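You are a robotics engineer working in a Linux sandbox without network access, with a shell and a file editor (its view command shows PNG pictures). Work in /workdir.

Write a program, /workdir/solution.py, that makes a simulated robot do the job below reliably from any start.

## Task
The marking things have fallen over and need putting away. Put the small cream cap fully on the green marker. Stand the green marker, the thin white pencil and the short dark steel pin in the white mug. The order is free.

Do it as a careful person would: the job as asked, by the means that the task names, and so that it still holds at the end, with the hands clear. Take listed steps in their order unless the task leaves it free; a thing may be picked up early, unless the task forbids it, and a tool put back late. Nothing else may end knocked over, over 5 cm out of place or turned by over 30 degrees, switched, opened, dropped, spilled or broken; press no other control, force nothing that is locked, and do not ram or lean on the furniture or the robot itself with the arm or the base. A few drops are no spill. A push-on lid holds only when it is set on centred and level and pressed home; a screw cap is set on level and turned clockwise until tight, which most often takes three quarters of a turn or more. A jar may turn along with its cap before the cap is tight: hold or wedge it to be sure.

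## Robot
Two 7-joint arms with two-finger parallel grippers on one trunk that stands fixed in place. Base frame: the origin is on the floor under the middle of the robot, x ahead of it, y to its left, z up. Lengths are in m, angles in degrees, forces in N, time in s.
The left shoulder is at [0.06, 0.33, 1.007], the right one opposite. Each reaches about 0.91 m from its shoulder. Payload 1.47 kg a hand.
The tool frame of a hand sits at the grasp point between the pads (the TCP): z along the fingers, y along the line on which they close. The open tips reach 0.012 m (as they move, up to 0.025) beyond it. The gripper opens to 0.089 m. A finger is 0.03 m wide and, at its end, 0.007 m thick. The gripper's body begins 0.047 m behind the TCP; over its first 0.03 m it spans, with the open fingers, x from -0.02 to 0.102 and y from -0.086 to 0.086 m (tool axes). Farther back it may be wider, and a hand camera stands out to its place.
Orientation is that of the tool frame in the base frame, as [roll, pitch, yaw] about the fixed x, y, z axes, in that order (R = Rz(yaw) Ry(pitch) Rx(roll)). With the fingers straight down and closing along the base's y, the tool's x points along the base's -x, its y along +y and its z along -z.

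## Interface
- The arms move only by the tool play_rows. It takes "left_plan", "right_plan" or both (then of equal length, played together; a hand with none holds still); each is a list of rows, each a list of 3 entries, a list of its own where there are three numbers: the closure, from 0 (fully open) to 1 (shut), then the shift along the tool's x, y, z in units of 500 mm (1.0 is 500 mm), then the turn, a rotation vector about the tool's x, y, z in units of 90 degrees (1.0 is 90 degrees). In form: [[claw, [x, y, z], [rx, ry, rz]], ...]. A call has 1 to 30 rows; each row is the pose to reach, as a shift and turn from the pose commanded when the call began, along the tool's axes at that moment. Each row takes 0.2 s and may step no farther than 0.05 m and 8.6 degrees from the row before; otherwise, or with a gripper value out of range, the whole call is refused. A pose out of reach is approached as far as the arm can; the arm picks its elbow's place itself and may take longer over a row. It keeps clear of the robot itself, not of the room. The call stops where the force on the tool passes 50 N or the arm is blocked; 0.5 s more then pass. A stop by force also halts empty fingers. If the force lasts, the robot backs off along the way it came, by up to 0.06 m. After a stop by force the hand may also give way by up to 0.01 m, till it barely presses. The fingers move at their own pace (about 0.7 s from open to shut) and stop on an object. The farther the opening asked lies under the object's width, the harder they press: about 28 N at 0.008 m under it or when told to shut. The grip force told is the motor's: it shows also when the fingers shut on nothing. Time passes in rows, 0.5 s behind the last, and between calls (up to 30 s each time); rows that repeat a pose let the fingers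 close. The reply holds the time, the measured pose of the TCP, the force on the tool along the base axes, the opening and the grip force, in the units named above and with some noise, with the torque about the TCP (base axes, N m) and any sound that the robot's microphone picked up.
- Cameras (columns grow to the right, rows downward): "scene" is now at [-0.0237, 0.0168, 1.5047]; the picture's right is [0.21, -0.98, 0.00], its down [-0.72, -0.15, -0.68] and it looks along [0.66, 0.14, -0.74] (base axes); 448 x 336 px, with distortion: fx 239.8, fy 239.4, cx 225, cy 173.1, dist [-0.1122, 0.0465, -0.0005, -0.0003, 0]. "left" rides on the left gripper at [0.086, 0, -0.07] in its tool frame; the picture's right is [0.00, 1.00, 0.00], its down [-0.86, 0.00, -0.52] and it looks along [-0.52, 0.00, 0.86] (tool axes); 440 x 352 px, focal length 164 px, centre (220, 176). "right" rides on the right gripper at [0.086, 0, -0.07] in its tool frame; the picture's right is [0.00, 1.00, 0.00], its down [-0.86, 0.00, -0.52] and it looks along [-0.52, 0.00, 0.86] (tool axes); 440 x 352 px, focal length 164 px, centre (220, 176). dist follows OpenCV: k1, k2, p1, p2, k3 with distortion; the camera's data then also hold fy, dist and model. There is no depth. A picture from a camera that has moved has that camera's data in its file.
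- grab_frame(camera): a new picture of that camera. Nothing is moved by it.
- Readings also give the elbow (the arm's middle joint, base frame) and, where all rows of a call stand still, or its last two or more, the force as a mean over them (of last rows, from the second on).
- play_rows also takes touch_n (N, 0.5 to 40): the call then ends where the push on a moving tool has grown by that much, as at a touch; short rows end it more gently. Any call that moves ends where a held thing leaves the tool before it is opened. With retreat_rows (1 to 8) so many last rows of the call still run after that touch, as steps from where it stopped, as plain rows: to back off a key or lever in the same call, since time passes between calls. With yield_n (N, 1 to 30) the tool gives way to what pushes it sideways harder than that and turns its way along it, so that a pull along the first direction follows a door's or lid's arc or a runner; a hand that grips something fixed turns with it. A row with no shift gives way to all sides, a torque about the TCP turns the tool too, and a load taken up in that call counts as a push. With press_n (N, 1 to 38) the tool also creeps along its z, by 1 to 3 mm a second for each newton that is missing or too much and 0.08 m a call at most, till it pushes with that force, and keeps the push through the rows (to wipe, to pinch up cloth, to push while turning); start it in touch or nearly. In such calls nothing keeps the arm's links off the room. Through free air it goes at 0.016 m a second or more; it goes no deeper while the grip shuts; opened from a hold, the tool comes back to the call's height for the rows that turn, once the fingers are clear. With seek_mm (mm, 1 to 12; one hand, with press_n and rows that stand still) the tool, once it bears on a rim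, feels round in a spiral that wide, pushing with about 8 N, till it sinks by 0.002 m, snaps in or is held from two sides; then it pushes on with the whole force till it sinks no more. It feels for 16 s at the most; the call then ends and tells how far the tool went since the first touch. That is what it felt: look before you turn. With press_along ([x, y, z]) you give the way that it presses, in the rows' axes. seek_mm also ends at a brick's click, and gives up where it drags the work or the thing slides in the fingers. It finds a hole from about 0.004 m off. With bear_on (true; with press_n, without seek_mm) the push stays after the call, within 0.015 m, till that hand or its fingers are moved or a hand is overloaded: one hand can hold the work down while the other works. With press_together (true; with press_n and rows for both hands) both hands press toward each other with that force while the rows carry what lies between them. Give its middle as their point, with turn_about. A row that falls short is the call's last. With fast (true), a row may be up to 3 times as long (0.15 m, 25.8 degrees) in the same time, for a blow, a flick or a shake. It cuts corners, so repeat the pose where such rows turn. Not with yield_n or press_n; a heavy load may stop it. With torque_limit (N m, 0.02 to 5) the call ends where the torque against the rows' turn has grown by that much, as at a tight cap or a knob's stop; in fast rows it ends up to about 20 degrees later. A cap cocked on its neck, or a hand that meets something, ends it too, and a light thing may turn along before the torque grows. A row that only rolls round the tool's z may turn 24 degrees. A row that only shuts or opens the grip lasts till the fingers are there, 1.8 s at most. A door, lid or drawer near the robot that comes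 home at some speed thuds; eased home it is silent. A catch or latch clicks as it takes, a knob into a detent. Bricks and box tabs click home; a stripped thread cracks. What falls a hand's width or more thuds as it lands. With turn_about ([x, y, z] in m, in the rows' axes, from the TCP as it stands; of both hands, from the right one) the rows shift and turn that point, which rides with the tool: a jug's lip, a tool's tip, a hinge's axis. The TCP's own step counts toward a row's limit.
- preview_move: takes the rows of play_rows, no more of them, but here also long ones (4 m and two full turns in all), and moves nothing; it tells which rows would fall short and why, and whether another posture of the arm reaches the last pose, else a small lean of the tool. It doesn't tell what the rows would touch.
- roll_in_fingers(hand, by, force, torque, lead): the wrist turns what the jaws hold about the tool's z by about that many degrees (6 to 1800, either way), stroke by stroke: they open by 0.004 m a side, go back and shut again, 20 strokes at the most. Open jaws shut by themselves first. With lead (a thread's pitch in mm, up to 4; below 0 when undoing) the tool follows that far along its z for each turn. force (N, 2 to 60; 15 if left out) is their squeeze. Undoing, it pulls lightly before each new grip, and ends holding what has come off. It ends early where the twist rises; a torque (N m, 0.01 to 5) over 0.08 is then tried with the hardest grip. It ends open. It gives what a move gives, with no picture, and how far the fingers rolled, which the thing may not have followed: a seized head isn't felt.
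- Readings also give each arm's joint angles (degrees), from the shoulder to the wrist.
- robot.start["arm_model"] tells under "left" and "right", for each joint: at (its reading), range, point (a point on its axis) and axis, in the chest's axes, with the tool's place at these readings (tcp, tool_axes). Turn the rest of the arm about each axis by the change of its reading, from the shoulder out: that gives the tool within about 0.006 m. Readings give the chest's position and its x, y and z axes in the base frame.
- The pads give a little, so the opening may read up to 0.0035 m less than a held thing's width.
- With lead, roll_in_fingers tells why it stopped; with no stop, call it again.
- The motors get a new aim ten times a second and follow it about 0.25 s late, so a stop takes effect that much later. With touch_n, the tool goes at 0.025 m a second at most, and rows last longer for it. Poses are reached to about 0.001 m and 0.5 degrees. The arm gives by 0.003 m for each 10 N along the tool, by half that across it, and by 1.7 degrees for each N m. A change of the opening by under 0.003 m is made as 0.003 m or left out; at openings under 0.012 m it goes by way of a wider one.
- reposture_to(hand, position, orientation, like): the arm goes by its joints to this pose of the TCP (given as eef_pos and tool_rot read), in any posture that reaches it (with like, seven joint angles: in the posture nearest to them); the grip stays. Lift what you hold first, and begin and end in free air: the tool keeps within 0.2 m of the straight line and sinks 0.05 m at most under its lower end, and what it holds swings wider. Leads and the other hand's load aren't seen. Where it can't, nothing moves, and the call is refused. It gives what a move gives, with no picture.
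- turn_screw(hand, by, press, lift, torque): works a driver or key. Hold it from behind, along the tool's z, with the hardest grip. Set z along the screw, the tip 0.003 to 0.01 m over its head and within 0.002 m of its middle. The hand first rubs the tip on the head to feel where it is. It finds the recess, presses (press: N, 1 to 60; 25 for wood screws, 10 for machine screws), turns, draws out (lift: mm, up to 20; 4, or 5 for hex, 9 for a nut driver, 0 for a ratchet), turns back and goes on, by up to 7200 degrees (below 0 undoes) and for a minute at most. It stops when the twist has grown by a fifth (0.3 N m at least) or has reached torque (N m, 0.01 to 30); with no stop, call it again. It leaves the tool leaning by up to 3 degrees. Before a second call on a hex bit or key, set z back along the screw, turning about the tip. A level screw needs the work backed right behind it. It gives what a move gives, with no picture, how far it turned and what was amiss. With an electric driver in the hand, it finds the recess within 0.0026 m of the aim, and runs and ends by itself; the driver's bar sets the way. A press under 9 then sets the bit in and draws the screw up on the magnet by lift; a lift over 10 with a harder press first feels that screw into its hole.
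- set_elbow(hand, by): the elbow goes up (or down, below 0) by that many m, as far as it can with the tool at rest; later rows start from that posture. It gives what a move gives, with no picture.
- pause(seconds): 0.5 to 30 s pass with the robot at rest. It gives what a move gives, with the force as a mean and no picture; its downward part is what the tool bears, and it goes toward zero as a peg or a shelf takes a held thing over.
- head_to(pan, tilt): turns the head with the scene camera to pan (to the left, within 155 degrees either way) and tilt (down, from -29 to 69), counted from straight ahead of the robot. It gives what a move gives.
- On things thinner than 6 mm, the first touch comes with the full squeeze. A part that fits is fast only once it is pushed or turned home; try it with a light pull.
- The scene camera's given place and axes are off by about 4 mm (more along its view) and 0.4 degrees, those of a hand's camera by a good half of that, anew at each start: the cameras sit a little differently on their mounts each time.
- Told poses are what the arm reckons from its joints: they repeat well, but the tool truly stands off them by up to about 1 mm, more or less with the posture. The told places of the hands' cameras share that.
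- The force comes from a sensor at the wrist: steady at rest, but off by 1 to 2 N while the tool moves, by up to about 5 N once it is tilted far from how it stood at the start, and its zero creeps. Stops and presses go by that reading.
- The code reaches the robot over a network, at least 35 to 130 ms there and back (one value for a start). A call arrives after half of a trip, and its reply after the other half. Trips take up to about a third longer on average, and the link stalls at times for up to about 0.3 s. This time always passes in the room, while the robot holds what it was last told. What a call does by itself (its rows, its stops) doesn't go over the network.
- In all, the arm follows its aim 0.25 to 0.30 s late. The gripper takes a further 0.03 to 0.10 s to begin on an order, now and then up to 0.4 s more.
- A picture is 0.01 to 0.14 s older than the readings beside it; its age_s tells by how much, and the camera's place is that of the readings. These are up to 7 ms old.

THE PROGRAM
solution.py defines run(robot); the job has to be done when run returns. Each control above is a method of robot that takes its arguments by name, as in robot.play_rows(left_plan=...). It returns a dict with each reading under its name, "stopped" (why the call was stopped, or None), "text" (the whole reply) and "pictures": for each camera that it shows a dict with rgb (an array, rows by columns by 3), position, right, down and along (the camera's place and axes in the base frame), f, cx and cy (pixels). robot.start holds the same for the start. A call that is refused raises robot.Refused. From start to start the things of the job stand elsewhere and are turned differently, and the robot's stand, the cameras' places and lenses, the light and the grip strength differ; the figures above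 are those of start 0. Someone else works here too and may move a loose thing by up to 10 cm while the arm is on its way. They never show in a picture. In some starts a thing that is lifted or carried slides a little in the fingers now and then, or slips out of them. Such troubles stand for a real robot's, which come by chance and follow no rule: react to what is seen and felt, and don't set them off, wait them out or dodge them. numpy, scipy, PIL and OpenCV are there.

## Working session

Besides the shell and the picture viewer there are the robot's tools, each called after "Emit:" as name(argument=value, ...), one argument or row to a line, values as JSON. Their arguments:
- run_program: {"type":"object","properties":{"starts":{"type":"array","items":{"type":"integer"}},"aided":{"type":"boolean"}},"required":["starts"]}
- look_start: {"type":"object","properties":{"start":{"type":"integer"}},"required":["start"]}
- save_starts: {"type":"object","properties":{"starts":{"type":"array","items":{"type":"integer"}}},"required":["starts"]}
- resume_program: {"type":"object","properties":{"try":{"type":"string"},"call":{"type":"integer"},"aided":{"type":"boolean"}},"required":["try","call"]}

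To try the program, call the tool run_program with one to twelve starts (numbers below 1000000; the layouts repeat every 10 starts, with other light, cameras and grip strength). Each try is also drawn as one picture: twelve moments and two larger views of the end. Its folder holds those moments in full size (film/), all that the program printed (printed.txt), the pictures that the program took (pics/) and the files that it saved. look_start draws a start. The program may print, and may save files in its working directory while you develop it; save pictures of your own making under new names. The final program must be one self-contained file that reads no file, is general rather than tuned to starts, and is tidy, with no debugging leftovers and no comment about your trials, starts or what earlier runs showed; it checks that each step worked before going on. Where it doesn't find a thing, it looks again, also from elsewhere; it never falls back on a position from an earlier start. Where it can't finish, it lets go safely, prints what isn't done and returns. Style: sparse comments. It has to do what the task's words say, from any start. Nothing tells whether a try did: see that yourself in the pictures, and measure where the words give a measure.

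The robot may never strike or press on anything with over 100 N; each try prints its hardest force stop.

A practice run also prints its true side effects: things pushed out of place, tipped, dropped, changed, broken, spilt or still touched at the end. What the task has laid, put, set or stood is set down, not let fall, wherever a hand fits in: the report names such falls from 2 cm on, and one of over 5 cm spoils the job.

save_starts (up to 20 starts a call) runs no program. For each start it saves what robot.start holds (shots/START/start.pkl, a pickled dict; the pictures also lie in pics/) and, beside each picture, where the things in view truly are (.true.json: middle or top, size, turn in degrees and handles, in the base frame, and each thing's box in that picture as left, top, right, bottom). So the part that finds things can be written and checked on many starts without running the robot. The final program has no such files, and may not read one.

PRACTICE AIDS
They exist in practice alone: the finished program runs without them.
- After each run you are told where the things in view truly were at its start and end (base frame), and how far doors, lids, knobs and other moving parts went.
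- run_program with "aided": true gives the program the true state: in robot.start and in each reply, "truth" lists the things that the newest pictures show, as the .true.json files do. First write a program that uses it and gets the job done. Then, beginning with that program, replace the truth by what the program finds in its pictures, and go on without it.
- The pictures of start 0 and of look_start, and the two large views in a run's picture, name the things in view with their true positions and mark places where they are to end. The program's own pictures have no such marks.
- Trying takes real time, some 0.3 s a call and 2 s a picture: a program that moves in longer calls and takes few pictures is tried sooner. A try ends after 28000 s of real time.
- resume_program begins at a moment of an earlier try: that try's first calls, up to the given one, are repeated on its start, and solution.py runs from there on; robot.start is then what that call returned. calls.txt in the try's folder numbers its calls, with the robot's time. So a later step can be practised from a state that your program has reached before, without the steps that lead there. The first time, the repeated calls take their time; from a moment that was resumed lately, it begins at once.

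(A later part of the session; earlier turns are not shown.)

```bash
cd /workdir && cat src/c_vision.py
```

```text
class Picture:
    """A hand camera's picture, read in log colours at points of the room."""

    def __init__(self, data, pose, opening, shift=np.zeros(3)):
        self.pose, self.eye, self.axes = pose, pose.to_base(CAMERA + shift), CAMERA_AXES @ pose.R.T
        self.f, self.centre = data["f"], np.array([data["cx"], data["cy"]]) - 0.5
        self.whole = np.log(np.asarray(data["rgb"], np.float32) + 10)
        hand = np.zeros(self.whole.shape[:2], np.uint8)
        hand[int(0.81 * len(hand)):] = 1
        for box in hand_boxes(opening)[3:]:
            corners = self.pixels(pose.to_base(np.array(list(product(*np.reshape(box, (3, 2)))))))
            cv2.fillConvexPoly(hand, cv2.convexHull(corners.round().astype(np.int32)), 1)
        self.clear = np.where(hand[..., None], np.nan, self.whole).astype(np.float32)

    def pixels(self, points):
        local = (points - self.eye) @ self.axes.T
        return self.centre + self.f * local[..., :2] / np.maximum(local[..., 2:], 1e-4)

    def read(self, points, image=None):
        """Colours at the points; NaN where they are out of the picture or behind the hand."""
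        image = self.clear if image is None else image
        uv = self.pixels(points).reshape(-1, 2).clip(-9, 9999).astype(np.float32)
        grid = np.pad(uv, ((0, -len(uv) % 1024), (0, 0))).reshape(-1, 1024, 2)
        found = cv2.remap(image, grid, None, cv2.INTER_LINEAR, borderValue=(np.nan,) * 4)
        return found.reshape(-1, 3)[:len(uv)].reshape(points.shape)


def climb(score, start, steps, rounds=5, reach=2):
    """Maximises `score`, which takes many rows of parameters, on ever finer grids."""
    best, steps = np.asarray(start, float), np.asarray(steps, float)
    grid = np.array(list(product(range(-reach, reach + 1), repeat=len(best))))
    for _ in range(rounds):
        tried = best + grid * steps
        scores = score(tried)
        best, steps = tried[np.argmax(scores)], steps / 2
    return best, scores.max()


def camera_shift(picture, opening):
    """How far the camera sits off its told place, from the outline of the open fingertips."""
    w, (x, z), t = opening / 2, (0.015, 0.012), np.linspace(0.15, 0.85, 8)[:, None]
    edges = [([x, w, z], [-x, w, z], [0, -1, 0]), ([x, w, z], [x, w + 0.0074, z], [0, 0, 1]),
             ([x, w + 0.0074, z], [x, w + 0.0074, z - 0.015], [0, 1, 0])]
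    points, outward = (np.vstack([v, v * [1, -1, 1]]) for v in np.hstack(
        [[a + t * np.subtract(b, a), np.tile(n, (len(t), 1))] for a, b, n in edges]))
    light = np.exp(picture.whole / 2)

    def score(shifts):
        near = points - shifts[:, None]
        inner, outer = (picture.read(picture.pose.to_base(near + k * outward), light).mean(-1)
                        for k in (-0.0008, 0.0008))
        return (outer - inner).mean(1)

    return climb(score, np.zeros(3), [0.0015] * 3, reach=5)[0]


# Colours are compared as (darker, bluer, greener) than what lies beside a thing.
TINTS = np.array([[-1 / 3, -1 / 3, -1 / 3], [-1.5, -1.5, 3], [-5, 5, 0]], np.float32)
DARK, WHITE, BLUE, GREEN = (0.42, 0.05, 0), (-0.1, 0.62, 0.3), (0.35, 1.4, 0.75), (0.5, 0.06, 0.72)
SHADED_CREAM, LIT_CREAM = (0.26, -0.38, -0.17), (-0.17, 0.1, 0.08)
# What shows of each thing when it lies: (from, to, radius, colour), measured from its foot.
PARTS = {"pin": [(0, 0.095, 0.005, DARK)],
         "pencil": [(0.015, 0.135, 0.0037, WHITE), (0.005, 0.015, 0.002, DARK), (0.135, 0.146, 0.003, BLUE)],
         "marker": [(0.012, 0.108, 0.0065, GREEN), (0.133, 0.138, 0.0014, DARK)],
         "capped marker": [(0.012, 0.108, 0.0065, GREEN), (0.111, 0.162, 0.0048, LIT_CREAM)],
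         "cap": [(0.002, 0.053, 0.0048, LIT_CREAM)]}
# The same against the grey inside of the mug; None for a part that may show in any colour.
IN_MUG = {"pin": [(0.012, 0.092, 0.005, (0.39, -0.3, -0.2))],
          "pencil": [(0.03, 0.13, 0.0037, None), (0.137, 0.144, 0.003, BLUE)],
          "capped marker": [(0.03, 0.106, 0.0065, (0.25, -0.35, 0.45)), (0.113, 0.158, 0.007, None)]}
SEARCH = np.array([[0.26, 0.86], [-0.42, 0.46]])  # what the hands can reach on a table


def known_mean(values, axis):
    known = ~np.isnan(values)
    count = known.sum(axis)
    return np.where(count > 0, np.where(known, values, 0).sum(axis) / np.maximum(count, 1), np.nan)


def cross_section(picture, centres, ways, radius, image=None):
    """The colour of a round bar through these points, and the colours to its two sides."""
    sight = centres - picture.eye
    across = np.cross(ways, sight)
    across /= np.linalg.norm(across, axis=-1, keepdims=True) + 1e-9
    beside = radius + 0.001 + np.linalg.norm(sight, axis=-1, keepdims=True) / picture.f
    inner = sum(picture.read(centres + k * radius * across, image) for k in (-0.65, 0, 0.65)) / 3
    return inner, [picture.read(centres + k * beside * across, image) for k in (-1, 1)]


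def likeness(contrast, colour):
    tint, size = contrast @ TINTS.T, np.linalg.norm(colour)
    along = tint @ np.float32(colour / size)
    off = np.sqrt(np.maximum((tint * tint).sum(-1) - along * along, 0))
    return np.tanh(np.maximum(along - 0.7 * off, 0) / (0.6 * size))


def evidence(pictures, centres, ways, radius, colour, one_sided=0.2):
    """0 to 1 for each point: how much a bar of that colour shows there. NaN where no picture sees it."""
    found = []
    for picture in pictures:
        inner, sides = cross_section(picture, centres, ways, radius)
        a, b = (likeness(inner - side, colour) for side in sides)
        found.append(np.minimum(a, b) + one_sided * np.abs(a - b))
    return known_mean(np.array(found), 0)


def standing_out(picture, centres, ways, radius, image=None):
    """0 to 1 for each point: how much a bar of any colour shows there."""
    inner, sides = cross_section(picture, centres, ways, radius, image)
    a, b = ((inner - side) @ TINTS.T * [1, 0.7, 0.7] for side in sides)
    return np.tanh(np.sqrt(np.maximum((a * b).sum(-1), 0)) / 0.22)


def average(found, unseen=0.35):
    return np.where(np.isnan(found), unseen, found).mean(-1)


def agreed(scores):
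    """The mean over the views that see a place; of several views, one alone counts half."""
    return np.nansum(scores, 0) / np.maximum((~np.isnan(scores)).sum(0), min(len(scores), 2))


def grid(height, step, window=SEARCH):
    x, y = np.meshgrid(*(np.arange(a, b, step) for a, b in window), indexing="ij")
    return np.dstack([x, y, np.full_like(x, height)])


def around(point, reach):
    return np.add.outer(point[:2], [-reach, reach])


def peaks(scores, count, apart):
    tops = np.argwhere((scores == ndimage.maximum_filter(scores, apart)) & (scores > 0.1))
    return [tuple(k) for k in tops[np.argsort(-scores[tuple(tops.T)])[:count]]]


def table_height(pictures, low, high):
    """The height at which two views agree best."""
    details = [p.clear - cv2.GaussianBlur(p.whole, (0, 0), 5) for p in pictures]

    def agreement(height):
        a, b = (p.read(grid(height, 0.004), image).mean(-1).clip(-0.2, 0.2) for p, image in zip(pictures, details))
        both = ~np.isnan(a + b)
        return np.corrcoef(a[both], b[both])[0, 1] if both.sum() > 2000 else -1

    heights = np.arange(low, high, 0.004)
    best = heights[np.argmax([agreement(h) for h in heights])]
    return climb(lambda rows: np.array([agreement(h) for h, in rows]), [best], [0.002], 3)[0][0]


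def lying_score(pictures, kind, feet, ups):
    feet, ups = feet[:, None], ups[:, None]
    total = weight = 0
    for a, b, radius, colour in PARTS[kind]:
        s = np.linspace(a, b, 2 + int((b - a) / 0.002))[:, None]
        share = np.sqrt(b - a)
        total, weight = total + share * average(evidence(pictures, feet + s * ups, ups, radius, colour)), weight + share
    a, b, radius, colour = PARTS[kind][0]
    beyond = [average(evidence(pictures, feet + s[:, None] * ups, ups, radius, colour), 0)
              for s in (a - np.linspace(0.005, 0.014, 4), b + np.linspace(0.013, 0.022, 4))]
    return total / weight - 0.5 * np.maximum(*beyond)


def fit_lying(pictures, rod, slack=0.004):
    """The best match near `rod`, and its score."""
    half = LENGTH[rod.kind] / 2
    middle, side = rod.middle, np.cross(Z, rod.up)

    def place(rows):
        ups = rod.up * np.cos(rows[:, 2:]) + side * np.sin(rows[:, 2:])
        return middle + rows[:, :1] * rod.up + rows[:, 1:2] * side - half * ups, ups

    def score(rows):
        return lying_score(pictures, rod.kind, *place(rows))

    rows = np.array(list(product(np.arange(-slack, slack + 0.001, 0.004), (-0.002, 0, 0.002), (-0.05, 0, 0.05))))
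    best, top = climb(score, rows[np.argmax(score(rows))], [0.002, 0.0012, 0.025], 4)
    return top, Rod(rod.kind, *(v[0] for v in place(best[None])))


def find_lying(pictures, kind, table, allowed, window=SEARCH):
    a, b, radius, colour = PARTS[kind][0]
    step = 0.002
    points = grid(table + RADIUS[kind], step, window)
    inside, yaws, maps = allowed(points), np.arange(0, 180, 7.5), []
    n = int(min(b - a, 0.07) / step / 2)
    for k, yaw in enumerate(yaws):
        if k % 3 == 0:
            found = np.zeros(inside.shape, np.float32)
            found[inside] = np.nan_to_num(evidence(pictures, points[inside], toward(yaw + 7.5), radius, colour))
        offsets = np.dstack(np.meshgrid(*[np.arange(-n, n + 1.0)] * 2, indexing="ij"))
        line = np.maximum(1 - segment_distance(offsets, -n * toward(yaw)[:2], n * toward(yaw)[:2]), 0)
        maps.append(cv2.filter2D(found, -1, line / line.sum(), borderType=cv2.BORDER_CONSTANT))
    fits = [(0, None)]
    for k in peaks(np.max(maps, 0), 4, 15):
        way = toward(yaws[np.argmax(maps, 0)[k]])
        for up in (way, -way)[:len(PARTS[kind])]:
            fits.append(fit_lying(pictures, Rod(kind, points[k] - (a + b) / 2 * up, up), 0.032))
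    return max(fits, key=lambda fit: fit[0])


def search(score, height, allowed, window):
    """The best place on a level for something round."""
    points = grid(height, 0.003, window)
    inside = allowed(points)
    scores = np.zeros(inside.shape)
    scores[inside] = score(points[inside])
    fits = [climb(score, points[k], [0.0015, 0.0015, 0], 4) for k in peaks(scores, 3, 9)]
    return max(fits, key=lambda fit: fit[1], default=(None, 0))


def find_standing_cap(pictures, table, allowed, window=SEARCH):
    def score(feet):
        found = []
        for picture in pictures:
            sight = feet - picture.eye
            steep = np.abs(sight[:, 2:]) / (np.linalg.norm(sight[:, :2], axis=1, keepdims=True) + 1e-6)
            bulge = 0.006 * steep
            side, ends = (evidence([picture], feet[:, None] + h[..., None] * Z, Z, 0.0068, SHADED_CREAM) for h in
                          (np.linspace(0.002, 0.052, 11) - 0.8 * bulge,
                           (bulge + 0.004) * [-1, -1.5, 1, 1.5] + [0, 0, 0.055, 0.055]))
            seen = average(side) - 0.6 * np.maximum(average(ends[:, :2], 0), average(ends[:, 2:], 0))
            found.append(np.where((steep[:, 0] < 3.2) & (np.isnan(side).mean(1) < 0.4), seen, np.nan))
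        return agreed(found)

    foot, top = search(score, table, allowed, window)
    return top, Rod("cap", foot, Z)


def mouth_darkness(picture, cap):
    """How much darker the middle of the cap's foot end is than the cap's back."""
    spots = 0.002 * np.array([Z, -Z, np.cross(cap.up, Z), np.cross(Z, cap.up), 0 * Z])
    mouth = picture.read(cap.at(np.linspace(-0.003, 0.004, 8))[:, None] + spots).mean((1, 2))
    return np.nan_to_num(np.nanmean(picture.read(cap.at(np.linspace(0.01, 0.04, 8)) + 0.007 * Z)) - mouth).max()


def rim_line(picture, centres):
    """Up to 1 for points all round each mug's rim: how clearly a dark line runs along it there."""
    ring = np.array([toward(a) for a in range(0, 360, 10)])
    points, ways = centres[:, None] + 0.079 * Z + 0.0425 * ring, np.cross(Z, ring)
    sight = points - picture.eye
    step = 1.6 * np.linalg.norm(sight, axis=-1, keepdims=True) / picture.f
    across = np.cross(ways, sight)
    across *= step / np.linalg.norm(across, axis=-1, keepdims=True)

    def light(shift):
        return picture.read(points + shift).mean(-1)

    line, found = light(0), 0
    for side in (across, -across):
        rise, drift = light(side) - line, light((side + step * ways) / 2) - light((side - step * ways) / 2)
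        found += rise / np.sqrt(rise ** 2 + 4 * drift ** 2 + 0.05 ** 2) / 2
    return found


def mug_score(picture, centres):
    """By its dark rim, and its near wall, which is warmer in colour than its inside. NaN where it is out of view."""
    rim, near = centres[:, None] + 0.079 * Z, flat(picture.eye - centres)
    near /= np.linalg.norm(near, axis=1, keepdims=True)
    near = np.stack([near @ turn(Z, a) for a in range(-50, 51, 25)], 1)
    warm = (picture.read(rim + 0.028 * near) - picture.read(rim + 0.041 * near - 0.03 * Z)) @ TINTS[1]
    line = rim_line(picture, centres)
    seen = average(line, 0.2) * (0.5 + 0.5 * average(np.clip(warm / 0.3, 0, 1), 0.5))
    return np.where(np.isnan(line).mean(1) < 0.3, seen, np.nan)


def find_mug(pictures, table, allowed, window=SEARCH):
    """Each view is fitted by itself, as they may differ by more than the rim is wide."""
    points = grid(table, 0.003, window)
    inside = allowed(points)
    maps = np.full((len(pictures), *inside.shape), np.nan)
    maps[:, inside] = [mug_score(picture, points[inside]) for picture in pictures]
    maps = np.where(np.isnan(maps), np.nan, ndimage.maximum_filter(np.nan_to_num(maps), (1, 3, 3)))
    k = np.unravel_index(np.argmax(agreed(maps)), inside.shape)
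    places, scores = zip(*(climb(lambda rows: np.nan_to_num(mug_score(picture, rows)), points[k], [0.002, 0.002, 0])
                           for picture in pictures))
    return agreed(np.where(np.isnan(maps[:, k[0], k[1]]), np.nan, scores)), np.average(places, 0, np.square(scores) + 1e-6)


def wood_margins(pictures, table, rods=()):
    """A function that tells how far inside the bare table top points are (below 0: outside)."""
    step = 0.005
    points = grid(table, step)
    wood = np.zeros(points.shape[:2], bool)
    for picture in pictures:
        tints = picture.read(points) @ TINTS.T
        off = tints - np.median(tints[tints[..., 0] < np.nanpercentile(tints[..., 0], 25)], axis=0)
        wood |= (off[..., 0] < 0.5) & (np.abs(off[..., 1]) < 0.22)
    for rod in rods:
        wood |= rod.distance(points) < 0.012
    wood = ndimage.binary_opening(ndimage.median_filter(wood, 3), iterations=2)
    margins = step * (ndimage.distance_transform_edt(wood) - ndimage.distance_transform_edt(~wood))
    return lambda at: ndimage.map_coordinates(margins, np.moveaxis(at[..., :2] - SEARCH[:, 0], -1, 0) / step,
                                              order=1, cval=-1)


def fit_held(rod, pose, score, slide, slack, pivot=40):
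    """The held rod as it best fits `score`; between flat pads it can only slide and swivel."""
    side = np.cross(pose.R[:, 1], rod.up)
    pad = (pose.to_base(0.018 * Z) - rod.foot) @ rod.up

    def place(rows):
        ups = rod.up * np.cos(rows[:, 2:]) + side * np.sin(rows[:, 2:])
        return rod.at(pad) + rows[:, 1:2] * side + (rows[:, :1] - pad) * ups, ups

    def rated(rows):
        feet, ups = place(rows)
        return score(feet[:, None], ups[:, None]) - np.abs(rows) @ [2, 4, 0.5]

    rows = np.array(list(product(np.arange(-slide, slide + 1e-4, 0.003), np.arange(-slack, slack + 1e-4, 0.002),
                                 np.radians(np.arange(-pivot, pivot + 1, 1.5)))))
    best, top = climb(rated, rows[np.argmax(rated(rows))], [slide / 8, 0.001, 0.015], 4)
    return top, Rod(rod.kind, *(v[0] for v in place(best[None])))


def fit_newcomer(picture, before, rod, pose, length, slide, slack):
    """A held rod whose lowest `length` has come into view since the earlier picture."""
    radius, change = 0.0068 if rod.kind == "cap" else RADIUS[rod.kind], picture.clear - before.clear
    s = np.linspace(0.011 if rod.kind == "pencil" else 0.001, length, 24)[:, None]

    def score(feet, ups):
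        body, beyond = (standing_out(picture, feet + along * ups, ups, radius, change)
                        for along in (s, -np.c_[[0.004, 0.006, 0.009]]))
        return average(body) - 0.25 * average(beyond, 0)

    return fit_held(rod, pose, score, slide, slack)


def fit_held_marker(picture, marker, pose):
    """The marker's front, as the hand with the cap sees it."""
    def score(feet, ups):
        inner, sides = cross_section(picture, feet + np.linspace(0.086, 0.106, 6)[:, None] * ups, ups, 0.0065, picture.whole)
        green = np.tanh(np.minimum(*((inner - side) @ TINTS[2] for side in sides)) / 0.5)
        inner, sides = cross_section(picture, feet + np.c_[[0.135, 0.138]] * ups, ups, 0.001, picture.whole)
        dark = np.tanh(np.minimum(*((inner - side) @ TINTS[0] for side in sides)) / 0.8)
        return (average(green, 0) + average(dark, 0)) / 2

    return fit_held(marker, pose, score, 0.012, 0.004, 30)


def leanings(kind):
    """Feet and directions for all the ways that the thing can lean in the mug, from the mug's base."""
    reach = MUG_INNER - RADIUS[kind]
    feet = [r * reach * toward(a) for r, step in ((0, 360), (0.35, 45), (0.7, 15), (1, 15)) for a in range(0, 360, step)]
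    feet, rests = np.moveaxis(list(product(feet, [reach * toward(a) for a in range(0, 360, 6)])), 1, 0)
    height = np.minimum(np.sqrt(LENGTH[kind] ** 2 - ((rests - feet) ** 2).sum(1)), MUG_HEIGHT - MUG_FLOOR)
    ups = rests - feet + height[:, None] * Z
    return (feet + MUG_FLOOR * Z)[:, None], (ups / np.linalg.norm(ups, axis=1, keepdims=True))[:, None]


def find_in_mug(pictures, mug, kind, expected=None):
    feet, ups = leanings(kind)
    parts, weights = [], []
    for a, b, radius, colour in IN_MUG[kind]:
        points, found = feet + np.linspace(a, b, 3 + int((b - a) / 0.006))[:, None] * ups, []
        for picture in pictures:
            eye = picture.eye - mug
            rise = np.maximum(MUG_HEIGHT - points[..., 2:], 0) / (eye[2] - points[..., 2:])
            hidden = (rise[..., 0] > 0) & (np.linalg.norm(flat(points + rise * (eye - points)), axis=-1) > 0.036)
            seen = (standing_out(picture, mug + points, ups, radius) if colour is None else
                    evidence([picture], mug + points, ups, radius, colour, 0.35))
            found.append(np.where(hidden, np.nan, seen ** 2))
        found = np.hstack(found)
        parts.append(np.nansum(found, 1) / (0.8 * (~np.isnan(found)).sum(1) + 0.2 * found.shape[1]))
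        weights.append(1 if colour else 0.5)
    scores = np.exp(np.average(np.log(np.add(parts, 0.02)), 0, weights))
    off = 0 if expected is None else expected.distance(feet + np.c_[[0, LENGTH[kind]]] * ups).sum(1)
    best = np.argmax(scores - 2 * off)
    return scores.max(), Rod(kind, feet[best, 0], ups[best, 0])
```

```bash
cd /workdir && sed -n 1,420p src/d_job.py
```

```text
def cheapest(options):
    return min(options, key=lambda option: option[0])


def short_of(value, wanted):
    """0 where the value is as large as wanted, 1 where it is down to nothing."""
    return max(0.0, 1 - value / wanted)


class Job:
    def __init__(self, robot):
        self.robot = robot
        self.state = dict(robot.start)
        self.left, self.right = self.arms = [Arm(robot, self.state, side) for side in ("left", "right")]
        self.table = table_height([arm.picture(robot.start) for arm in self.arms],
                                  0.55, min(arm.pose.p[2] for arm in self.arms) - 0.1)
        self.table_felt = False
        self.margin = self.mug = self.home = None
        self.lying = {}
        self.stood = {}  # measured from the mug's base
        self.mistaken = defaultdict(list)
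        self.capped = False

    def other(self, arm):
        return self.right if arm is self.left else self.left

    # ---- free space and travel

    def clearance(self, points, skip=None):
        """Distance to what is known to be there, the table aside."""
        found = [np.ones(points.shape[:-1])]
        found += [rod.distance(points) for rod in self.lying.values() if rod.kind != skip]
        if self.mug is not None:
            found.append(ring_distance(points, self.mug, MUG_INNER, MUG_OUTER, MUG_HEIGHT))
            found += [rod.distance(points - self.mug) for rod in self.stood.values()]
        return np.min(found, axis=0)

    def leeway(self, points):
        """Distance to the space round the mug that its handle or what leans in it may take up."""
        if self.mug is None:
            return np.ones(points.shape[:-1])
        height = max([0.07] + [LENGTH[kind] + MUG_FLOOR for kind in self.stood if kind != "pin"])
        return ring_distance(points, self.mug, -1, MUG_HANDLE, height)

    def room(self, arm, poses):
        outline = arm.outline()
        points = np.array([pose.to_base(outline) for pose in poses])
        return np.array([self.clearance(points).min(1), self.leeway(points).min(1) + 0.005,
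                         points[..., 2].min(1) - self.table, self.other(arm).distance(points).min(1)])

    def lifted_clear(self, arm, pose):
        raised = [pose.moved(h * Z) for h in np.arange(0, 0.13, 0.02)]
        return raised[np.argmax(np.minimum(self.room(arm, raised)[:3].min(0), 0.015))]

    def route(self, arm, goal):
        """The lowest way to the goal that keeps clear of everything."""
        start = arm.pose
        wanted = np.minimum(self.room(arm, [start, goal]).min(1) - 0.002, 0.02)[:, None]
        ways = [[start, goal]]
        for lift, back in product(np.arange(0, 0.2, 0.03), (0, 0.06)):
            height = max(start.p[2], goal.p[2]) + lift
            vias = [Pose(flat(end.p) + height * Z - back * unit(flat(end.p - arm.shoulder)), end.R)
                    for end in (start, goal)]
            ways.append([start] + vias + [goal])
        best = None
        for way in ways:
            legs = [(a, b) for a, b in zip(way, way[1:]) if np.linalg.norm(a.p - b.p) > 0.001 or a.R is not b.R]
            dense = [pose for a, b in legs for pose in arm.line(a, b, 0.012)] or [goal]
            lack = (wanted - self.room(arm, dense)).max()
            lack = max(lack, min(0, arm.spare_reach(goal), arm.spare_reach(start)) - min(map(arm.spare_reach, dense)))
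            if best is None or lack < best[0]:
                best = lack, [pose for a, b in legs for pose in arm.line(a, b)] or [goal]
            if lack <= 1e-6:
                break
        return best[1]

    def check_loads(self):
        for arm in self.arms:
            if arm.load is not None and not arm.holds(arm.load.kind):
                kind, arm.load = arm.load.kind, None
                raise Setback(f"the {kind} slipped out of the {arm.side} hand")

    def go(self, arm, goal, within=0.006):
        why = "out of reach"
        for attempt in range(4):
            pose = arm.pose
            if np.linalg.norm(pose.p - goal.p) < within and np.abs(pose.R - goal.R).max() < 8 * within:
                return
            if attempt == 3 or goal.to_base(arm.outline())[:, 2].min() < self.table:
                break
            if attempt == 2:
                self.unwind(arm)
            why = arm.travel(self.route(arm, goal)) or why
            self.check_loads()
            if "force" in why or "outside" in why:
                arm.slide(0.04 * Z)
                break
        arm.missed.append(goal)
        raise Setback(f"the {arm.side} hand did not get there ({why})")

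    def make_way(self, arm):
        rest = Pose(np.array([0.42, arm.sign * 0.36, self.table + 0.23]), aim(-arm.sign * 20, 25))
        self.go(arm, rest, 0.03)
        if arm.load is None and arm.wound_up():
            self.unwind(arm)
            self.go(arm, rest, 0.03)

    def unwind(self, arm):
        """Takes the joints back to an easy posture, by the roomiest of many ways."""
        start, (low, high) = np.array(arm.read("joint angles")), arm.model["range"].T
        goal, shares = EASY + 40 * (arm.load is not None) * np.eye(7)[0], np.linspace(0, 1, 25)[1:, None]
        window = np.array([[0.25, -0.55, self.table + 0.1], [0.72, 0.55, self.table + 0.6]])

        def rated(detour):
            way = np.clip(start + shares * (goal - start) + np.sin(np.pi * shares) * detour, low + 2, high - 2)
            poses, elbows = zip(*map(arm.posed, way))
            places = np.array([pose.p for pose in poses])
            return (np.maximum(0.04 - self.room(arm, poses), 0).sum() + np.abs(detour).sum() / 5000
                    + np.maximum(self.table + 0.15 - np.array(elbows)[:, 2], 0).sum()
                    + 0.2 * np.abs(places - places.clip(*window)).sum()), way

        random, best = np.random.default_rng(0), np.zeros(7)
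        for spread in (40, 25, 12):
            best = min([best, *(best + random.normal(0, spread, (40, 7)))], key=lambda detour: rated(detour)[0])
        for joints in rated(best)[1][2::3]:
            try:
                arm.reposture(joints)
            except self.robot.Refused:
                continue
            self.check_loads()

    # ---- looking

    def view(self, arm, pose):
        beyond = max(0, 0.02 - arm.spare_reach(self.lifted_clear(arm, pose)))
        self.go(arm, self.lifted_clear(arm, pose.moved(1.5 * beyond * unit(flat(arm.shoulder - pose.p)))), 0.03)
        return arm.look()

    def overview(self, places):
        pictures = []
        for arm in sorted(self.arms, key=lambda a: -a.pose.p[2]):
            self.make_way(arm)
            arm.grip(OPEN)
        for arm in self.arms:
            for x, y, tilt in places:
                place = np.array([x, arm.sign * y, self.table + 0.19])
                pictures.append(self.view(arm, Pose(place, aim(-arm.sign * 10, tilt))))
            self.make_way(arm)
        return pictures

    def plausible(self, kind, points):
        free = self.margin(points) > (-0.06 if kind == "mug" else -0.02)
        for place in self.mistaken[kind]:
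            free &= np.linalg.norm(flat(points - place), axis=-1) > 0.04
        return free

    def find(self, pictures, kind, window=SEARCH):
        """How well the likeliest place on the table matches the thing, and the thing at that place."""
        def allowed(points):
            free, points = self.plausible(kind, points), flat(points)
            if self.mug is not None:
                free &= np.linalg.norm(points - flat(self.mug), axis=-1) > MUG_OUTER
            for rod in self.lying.values():
                free &= (rod.kind == kind) | (rod.distance(points + rod.foot[2] * Z) > 0.003)
            return free

        fits = [find_standing_cap(pictures, self.table, allowed, window)] if kind == "cap" else []
        if not fits or fits[0][0] < 0.7:
            fits.append(find_lying(pictures, kind, self.table, allowed, window))
        return max(fits, key=lambda fit: fit[0])

    def level(self, pictures):
        """Refines the table's height by where the views of a lying thing cross."""
        for kind, picture in product(("marker", "pencil", "pin"), pictures):
            score, rod = self.find([picture], kind)
            if score > 0.55:
                sight, rises = rod.middle - picture.eye, np.arange(-0.016, 0.016, 0.001)
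                feet = rod.foot + rises[:, None] * sight / sight[2]
                self.table += rises[np.argmax(lying_score(pictures, kind, feet, np.tile(rod.up, (len(feet), 1))))]
                return

    def sought(self):
        kinds = ["capped marker", "pencil", "pin"] if self.capped else ["marker", "pencil", "pin", "cap"]
        return [kind for kind in kinds if kind not in self.stood and kind not in self.lying]

    def survey(self):
        """Looks the table over for the mug and for all that is not in it, from more places if need be."""
        for count, places in enumerate(VIEWS):
            pictures = self.overview(places)
            if self.margin is None:
                self.margin = wood_margins(pictures, self.table)
                self.level(pictures)
            if count == 0:
                self.lying, first, mug = {}, pictures, None
            if mug is None:
                score, found = find_mug(pictures, self.table, partial(self.plausible, "mug"))
                if score > MUG_MATCH:
                    self.mug = mug = found
            for kind in self.sought():
                score, rod = self.find(pictures, kind)
                if score > 0.42:
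                    self.lying[kind] = rod
            if mug is not None and set(self.sought()) & set(IN_MUG):
                self.stood.update(self.look_in_mug(self.sought()))
            if mug is not None and not self.sought():
                break
            self.mistaken.clear()
        if self.home is None and self.lying:
            self.margin = wood_margins(first, self.table, self.lying.values())
            self.home = flat(np.mean([rod.middle for rod in self.lying.values()], axis=0))

    def locate_mug(self, pictures):
        score, mug = find_mug(pictures, self.table, lambda points: self.margin(points) > -0.06, around(self.mug, 0.06))
        off = np.linalg.norm(mug - self.mug)
        seen = score > MUG_MATCH - 0.08 * (off < 0.006)
        if not seen:
            self.mistaken["mug"].append(self.mug)
        if not seen or off > 0.02:
            raise Setback("the mug is not where it was")
        return mug

    def look_in_mug(self, kinds):
        """Those of the things that are seen standing in the mug."""
        arm = min(self.arms, key=lambda a: np.linalg.norm(a.shoulder - self.mug))
        self.make_way(self.other(arm))
        self.make_way(arm)
        arm.grip(OPEN)
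        yaw = heading(self.mug - arm.shoulder)
        R = aim(yaw, 45)
        pictures = [self.view(arm, Pose(self.mug + 0.32 * Z - 0.11 * toward(yaw + side) - R @ CAMERA, R))
                    for side in (-60, 0, 60)]
        self.make_way(arm)
        self.mug = self.locate_mug(pictures)
        fits = {kind: find_in_mug(pictures, self.mug, kind) for kind in kinds if kind in IN_MUG}
        return {kind: rod for kind, (score, rod) in fits.items() if score > STOOD_MATCH - 0.06 * (kind in self.stood)}

    def inspect(self, arm, rod, yaw):
        """Finds the thing anew from close by."""
        R = aim(yaw)
        offsets = [0.08 * R[:, 1], -0.08 * R[:, 1]] if rod.upright else [-0.05 * R[:, 0]]
        pictures = [self.view(arm, Pose(flat(rod.middle) + (self.table + 0.11) * Z + d, R)) for d in offsets]
        score, found = self.find(pictures, rod.kind, around(rod.middle, 0.13))
        if score < 0.55:
            self.mistaken[rod.kind].append(rod.middle)
            raise Setback(f"the {rod.kind} is not where it seemed to be")
        self.lying[rod.kind] = found
        if np.linalg.norm(found.middle - rod.middle) > 0.03 or found.upright != rod.upright:
            raise Setback(f"the {rod.kind} has moved")
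        if found.kind == "cap" and not found.upright:
            self.lying["cap"] = self.mouth_first(arm, found)

    def mouth_first(self, arm, cap):
        """Looks at both ends of the lying cap to tell which is the mouth."""
        ends = cap, cap.flipped()
        views = [[Pose(cap.middle + 0.18 * Z - 0.14 * end.up - R @ CAMERA, R) for end in ends]
                 for R in (aim(heading(cap.up) + a, 15) for a in (90, -90))]
        views = min(views, key=lambda pair: abs(arm.twist(pair[0])))
        return ends[np.argmax([mouth_darkness(self.view(arm, pose), end) for pose, end in zip(views, ends)])]

    def confirm(self, arm, rod):
        """Makes sure that the thing is still under the fingers."""
        picture = arm.look()
        if rod.upright:
            score, _ = find_standing_cap([picture], self.table, lambda p: p[..., 2] > 0, around(rod.foot, 0.006))
        else:
            score, _ = fit_lying([picture], rod)
        if score < 0.3:
            raise Setback(f"the {rod.kind} has moved")

    # ---- picking up and putting down

    def hand_cost(self, arm, pose, kind):
        points, other = pose.to_base(hand_points(JAWS[kind])), self.other(arm)
        return (max(arm.strain(pose), arm.strain(pose.moved(0.03 * Z))) + 0.3 * np.linalg.norm(pose.p - arm.shoulder)
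                + 1.25 * short_of(self.clearance(points, kind).min(), 0.01)
                + 0.4 * min(short_of(self.leeway(points).min(), 0.01), 2)
                + (other.load is not None and short_of(other.distance(points).min(), 0.04)))

    def grasp_from_above(self, rod, s, way):
        return Pose(flat(rod.at(s)) + (self.table + TIP + 0.001) * Z, aim(heading(way)))

    def grasps(self, rod):
        """The grasps that suit the thing's next step, with the camera over the end that is to go up."""
        arms = {"cap": [self.right], "marker": [self.left]}.get(rod.kind, self.arms)
        if rod.upright:
            for yaw, tilt in product(range(0, 360, 15), (0, 20)):
                R = aim(yaw, tilt)
                pose = Pose(flat(rod.foot) + (self.table + 0.035) * Z - 0.018 * R[:, 2], R)
                yield self.hand_cost(self.right, pose, "cap") + tilt / 50 + abs(yaw - 90) / 900, self.right, pose
            return
        for one, s, arm in product([rod, rod.flipped()] if rod.kind == "pin" else [rod], HOLDS[rod.kind], arms):
            pose = self.grasp_from_above(one, s, one.up)
            cost = self.hand_cost(arm, pose, rod.kind) + 3 * abs(s - HOLDS[rod.kind][0])
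            if rod.kind in IN_MUG and self.mug is not None:
                cost += 3 * max(0, np.linalg.norm(flat(self.mug - arm.shoulder)) - 0.7)
            yield cost + abs(arm.twist(pose)) / 1000, arm, pose

    def any_grasps(self, rod):
        free = [arm for arm in self.arms if arm.load is None]
        for share, sense, arm in product(np.linspace(0, 1, 11), (1, -1), free):
            pose = self.grasp_from_above(rod, share * LENGTH[rod.kind], sense * rod.up)
            yield self.hand_cost(arm, pose, rod.kind) + 0.4 * abs(share - 0.5), arm, pose

    def choose_grasp(self, kind):
        """Arm, pose and the thing to take, and whether that only serves to lay it or a neighbour out better."""
        rod = self.lying[kind]
        options = [(*cheapest(self.grasps(rod)), kind, False)]
        if options[0][0] > 1:
            for near in self.lying.values():
                if not near.upright and near.distance(rod.points()).min() < 0.03:
                    cost, arm, pose = cheapest(self.any_grasps(near))
                    options.append((cost + (0.3 if near is rod else 0.5), arm, pose, near.kind, True))
        return cheapest(options)[1:]

    def pick(self, kind):
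        for _ in range(4):
            arm, pose, taken, _ = self.choose_grasp(kind)
            self.clear_for(arm)
            self.inspect(arm, self.lying[taken], heading(pose.R[:, 0]))
            arm, pose, now, interim = self.choose_grasp(kind)
            if now == taken:
                self.clear_for(arm)
                self.grasp(arm, taken, pose)
                if not interim:
                    return arm
                self.put_down(arm)
        raise Setback(f"found no good grasp of the {kind}")

    def clear_for(self, arm):
        if self.other(arm).load is None:
            self.make_way(self.other(arm))

    def lower(self, arm, goal, doubt, deeper, up=Z):
        """Goes down till it touches, slowly from `doubt` above the goal; tells how far above that it was."""
        touched = arm.play(arm.line(arm.pose, goal.moved(doubt * up), 0.005), touch_n=4)
        touched = touched or arm.slide(-(doubt + deeper) * up, 0.001, touch_n=2.5)
        return arm.pose.p[2] - goal.p[2] if touched else None

    def feel_table(self, height):
        rise = (height - self.table) * Z
        self.table, self.table_felt = height, True
        self.mug = None if self.mug is None else self.mug + rise
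        for rod in self.lying.values():
            rod.foot = rod.foot + rise

    def grasp(self, arm, kind, pose):
        rod = self.lying[kind]
        arm.grip(JAWS[kind])
        hover = pose.moved((0.04 if rod.upright else 0.03) * Z)
        self.go(arm, hover)
        arm.settle(hover)
        self.confirm(arm, rod)
        if rod.upright:
            if arm.play(arm.line(arm.pose, pose, 0.005), touch_n=3):
                raise Setback("the fingers met something on their way to the cap")
        else:
            doubt = 0.003 if self.table_felt else 0.007
            above = self.lower(arm, pose, doubt, doubt + 0.003)
            if above is not None and above > doubt:
                raise Setback(f"the fingers met something on their way to the {kind}")
            if above is not None:
                self.feel_table(arm.pose.p[2] - TIP)
            arm.slide((self.table + TIP + 0.0009 - arm.pose.p[2]) * Z)
            self.confirm(arm, rod)
        arm.grip(0)
        if not arm.holds(kind):
            arm.grip(JAWS[kind])
            raise Setback(f"the {kind} was not where the fingers closed")
        arm.load = rod.in_tool(arm.pose)
        arm.load.foot[1] = 0
        arm.load.up = unit(arm.load.up * [1, 0, 1])
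        del self.lying[kind]
        arm.slide(0.03 * Z, 0.008)
        self.check_loads()

    def free_spots(self, count):
        spots = grid(self.table, 0.025).reshape(-1, 3)
        costs = (np.linalg.norm(flat(spots) - self.home, axis=1) + np.maximum(0.09 - self.margin(spots), 0) * 5
                 + np.maximum(0.05 - np.minimum(self.clearance(spots), self.leeway(spots)), 0) * 5)
        return spots[np.argsort(costs)[:count]]

    def put_down(self, arm):
        """Sets the held thing on a free place from which it is easy to take again."""
        load = arm.load

        def placing(spot, yaw):
            R, standing = aim(yaw), load.up[2] < -0.6
            up = Z if standing else unit(flat(R @ load.up))
            R = swing(R @ load.up, up) @ R
            rod = Rod(load.kind, spot if standing else spot + RADIUS[load.kind] * Z - LENGTH[load.kind] / 2 * up, up)
            pose, points = Pose(rod.foot - R @ load.foot, R), rod.points()
            return (self.hand_cost(arm, pose, load.kind) + 2 * np.linalg.norm(flat(spot) - self.home)
                    + 2 * short_of(self.clearance(points).min(), 0.04) + short_of(self.leeway(points).min(), 0.03)
                    + 2 * short_of(self.margin(points).min(), 0.06)), rod, pose

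        spots = self.free_spots(30)
        options = [cheapest(placing(spot, yaw) for spot in spots) for yaw in range(0, 360, 30)]
        _, rod, pose = cheapest((cost + cheapest(self.grasps(rod))[0], rod, pose) for cost, rod, pose in options)
        self.go(arm, pose.moved(0.025 * Z))
        self.lower(arm, pose, 0.005, 0.006)
        self.check_loads()
        arm.grip(arm.read("opening") + 0.008)
        self.lying[rod.kind] = rod
        arm.slide(0.04 * Z, 0.008)

    # ---- capping

    def over(self, marker, left_pose, gap):
        """The right hand's pose with the cap in line over the marker's tip, the two hands closing crosswise."""
        arm, load = self.right, self.right.load
        side = unit(np.cross(marker.up, left_pose.R[:, 1]))
        own = np.column_stack([load.up, Y, np.cross(load.up, Y)])
        turns = [np.column_stack([marker.up, y, np.cross(marker.up, y)]) @ own.T for y in (side, -side)]
        poses = [Pose(marker.top + gap * marker.up - R @ load.foot, R) for R in turns]
        return min(poses, key=lambda pose: arm.strain(pose) + abs(arm.twist(pose)) / 300)

    def stations(self):
        """Poses for the left hand in which it holds the marker out, low over the table."""
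```

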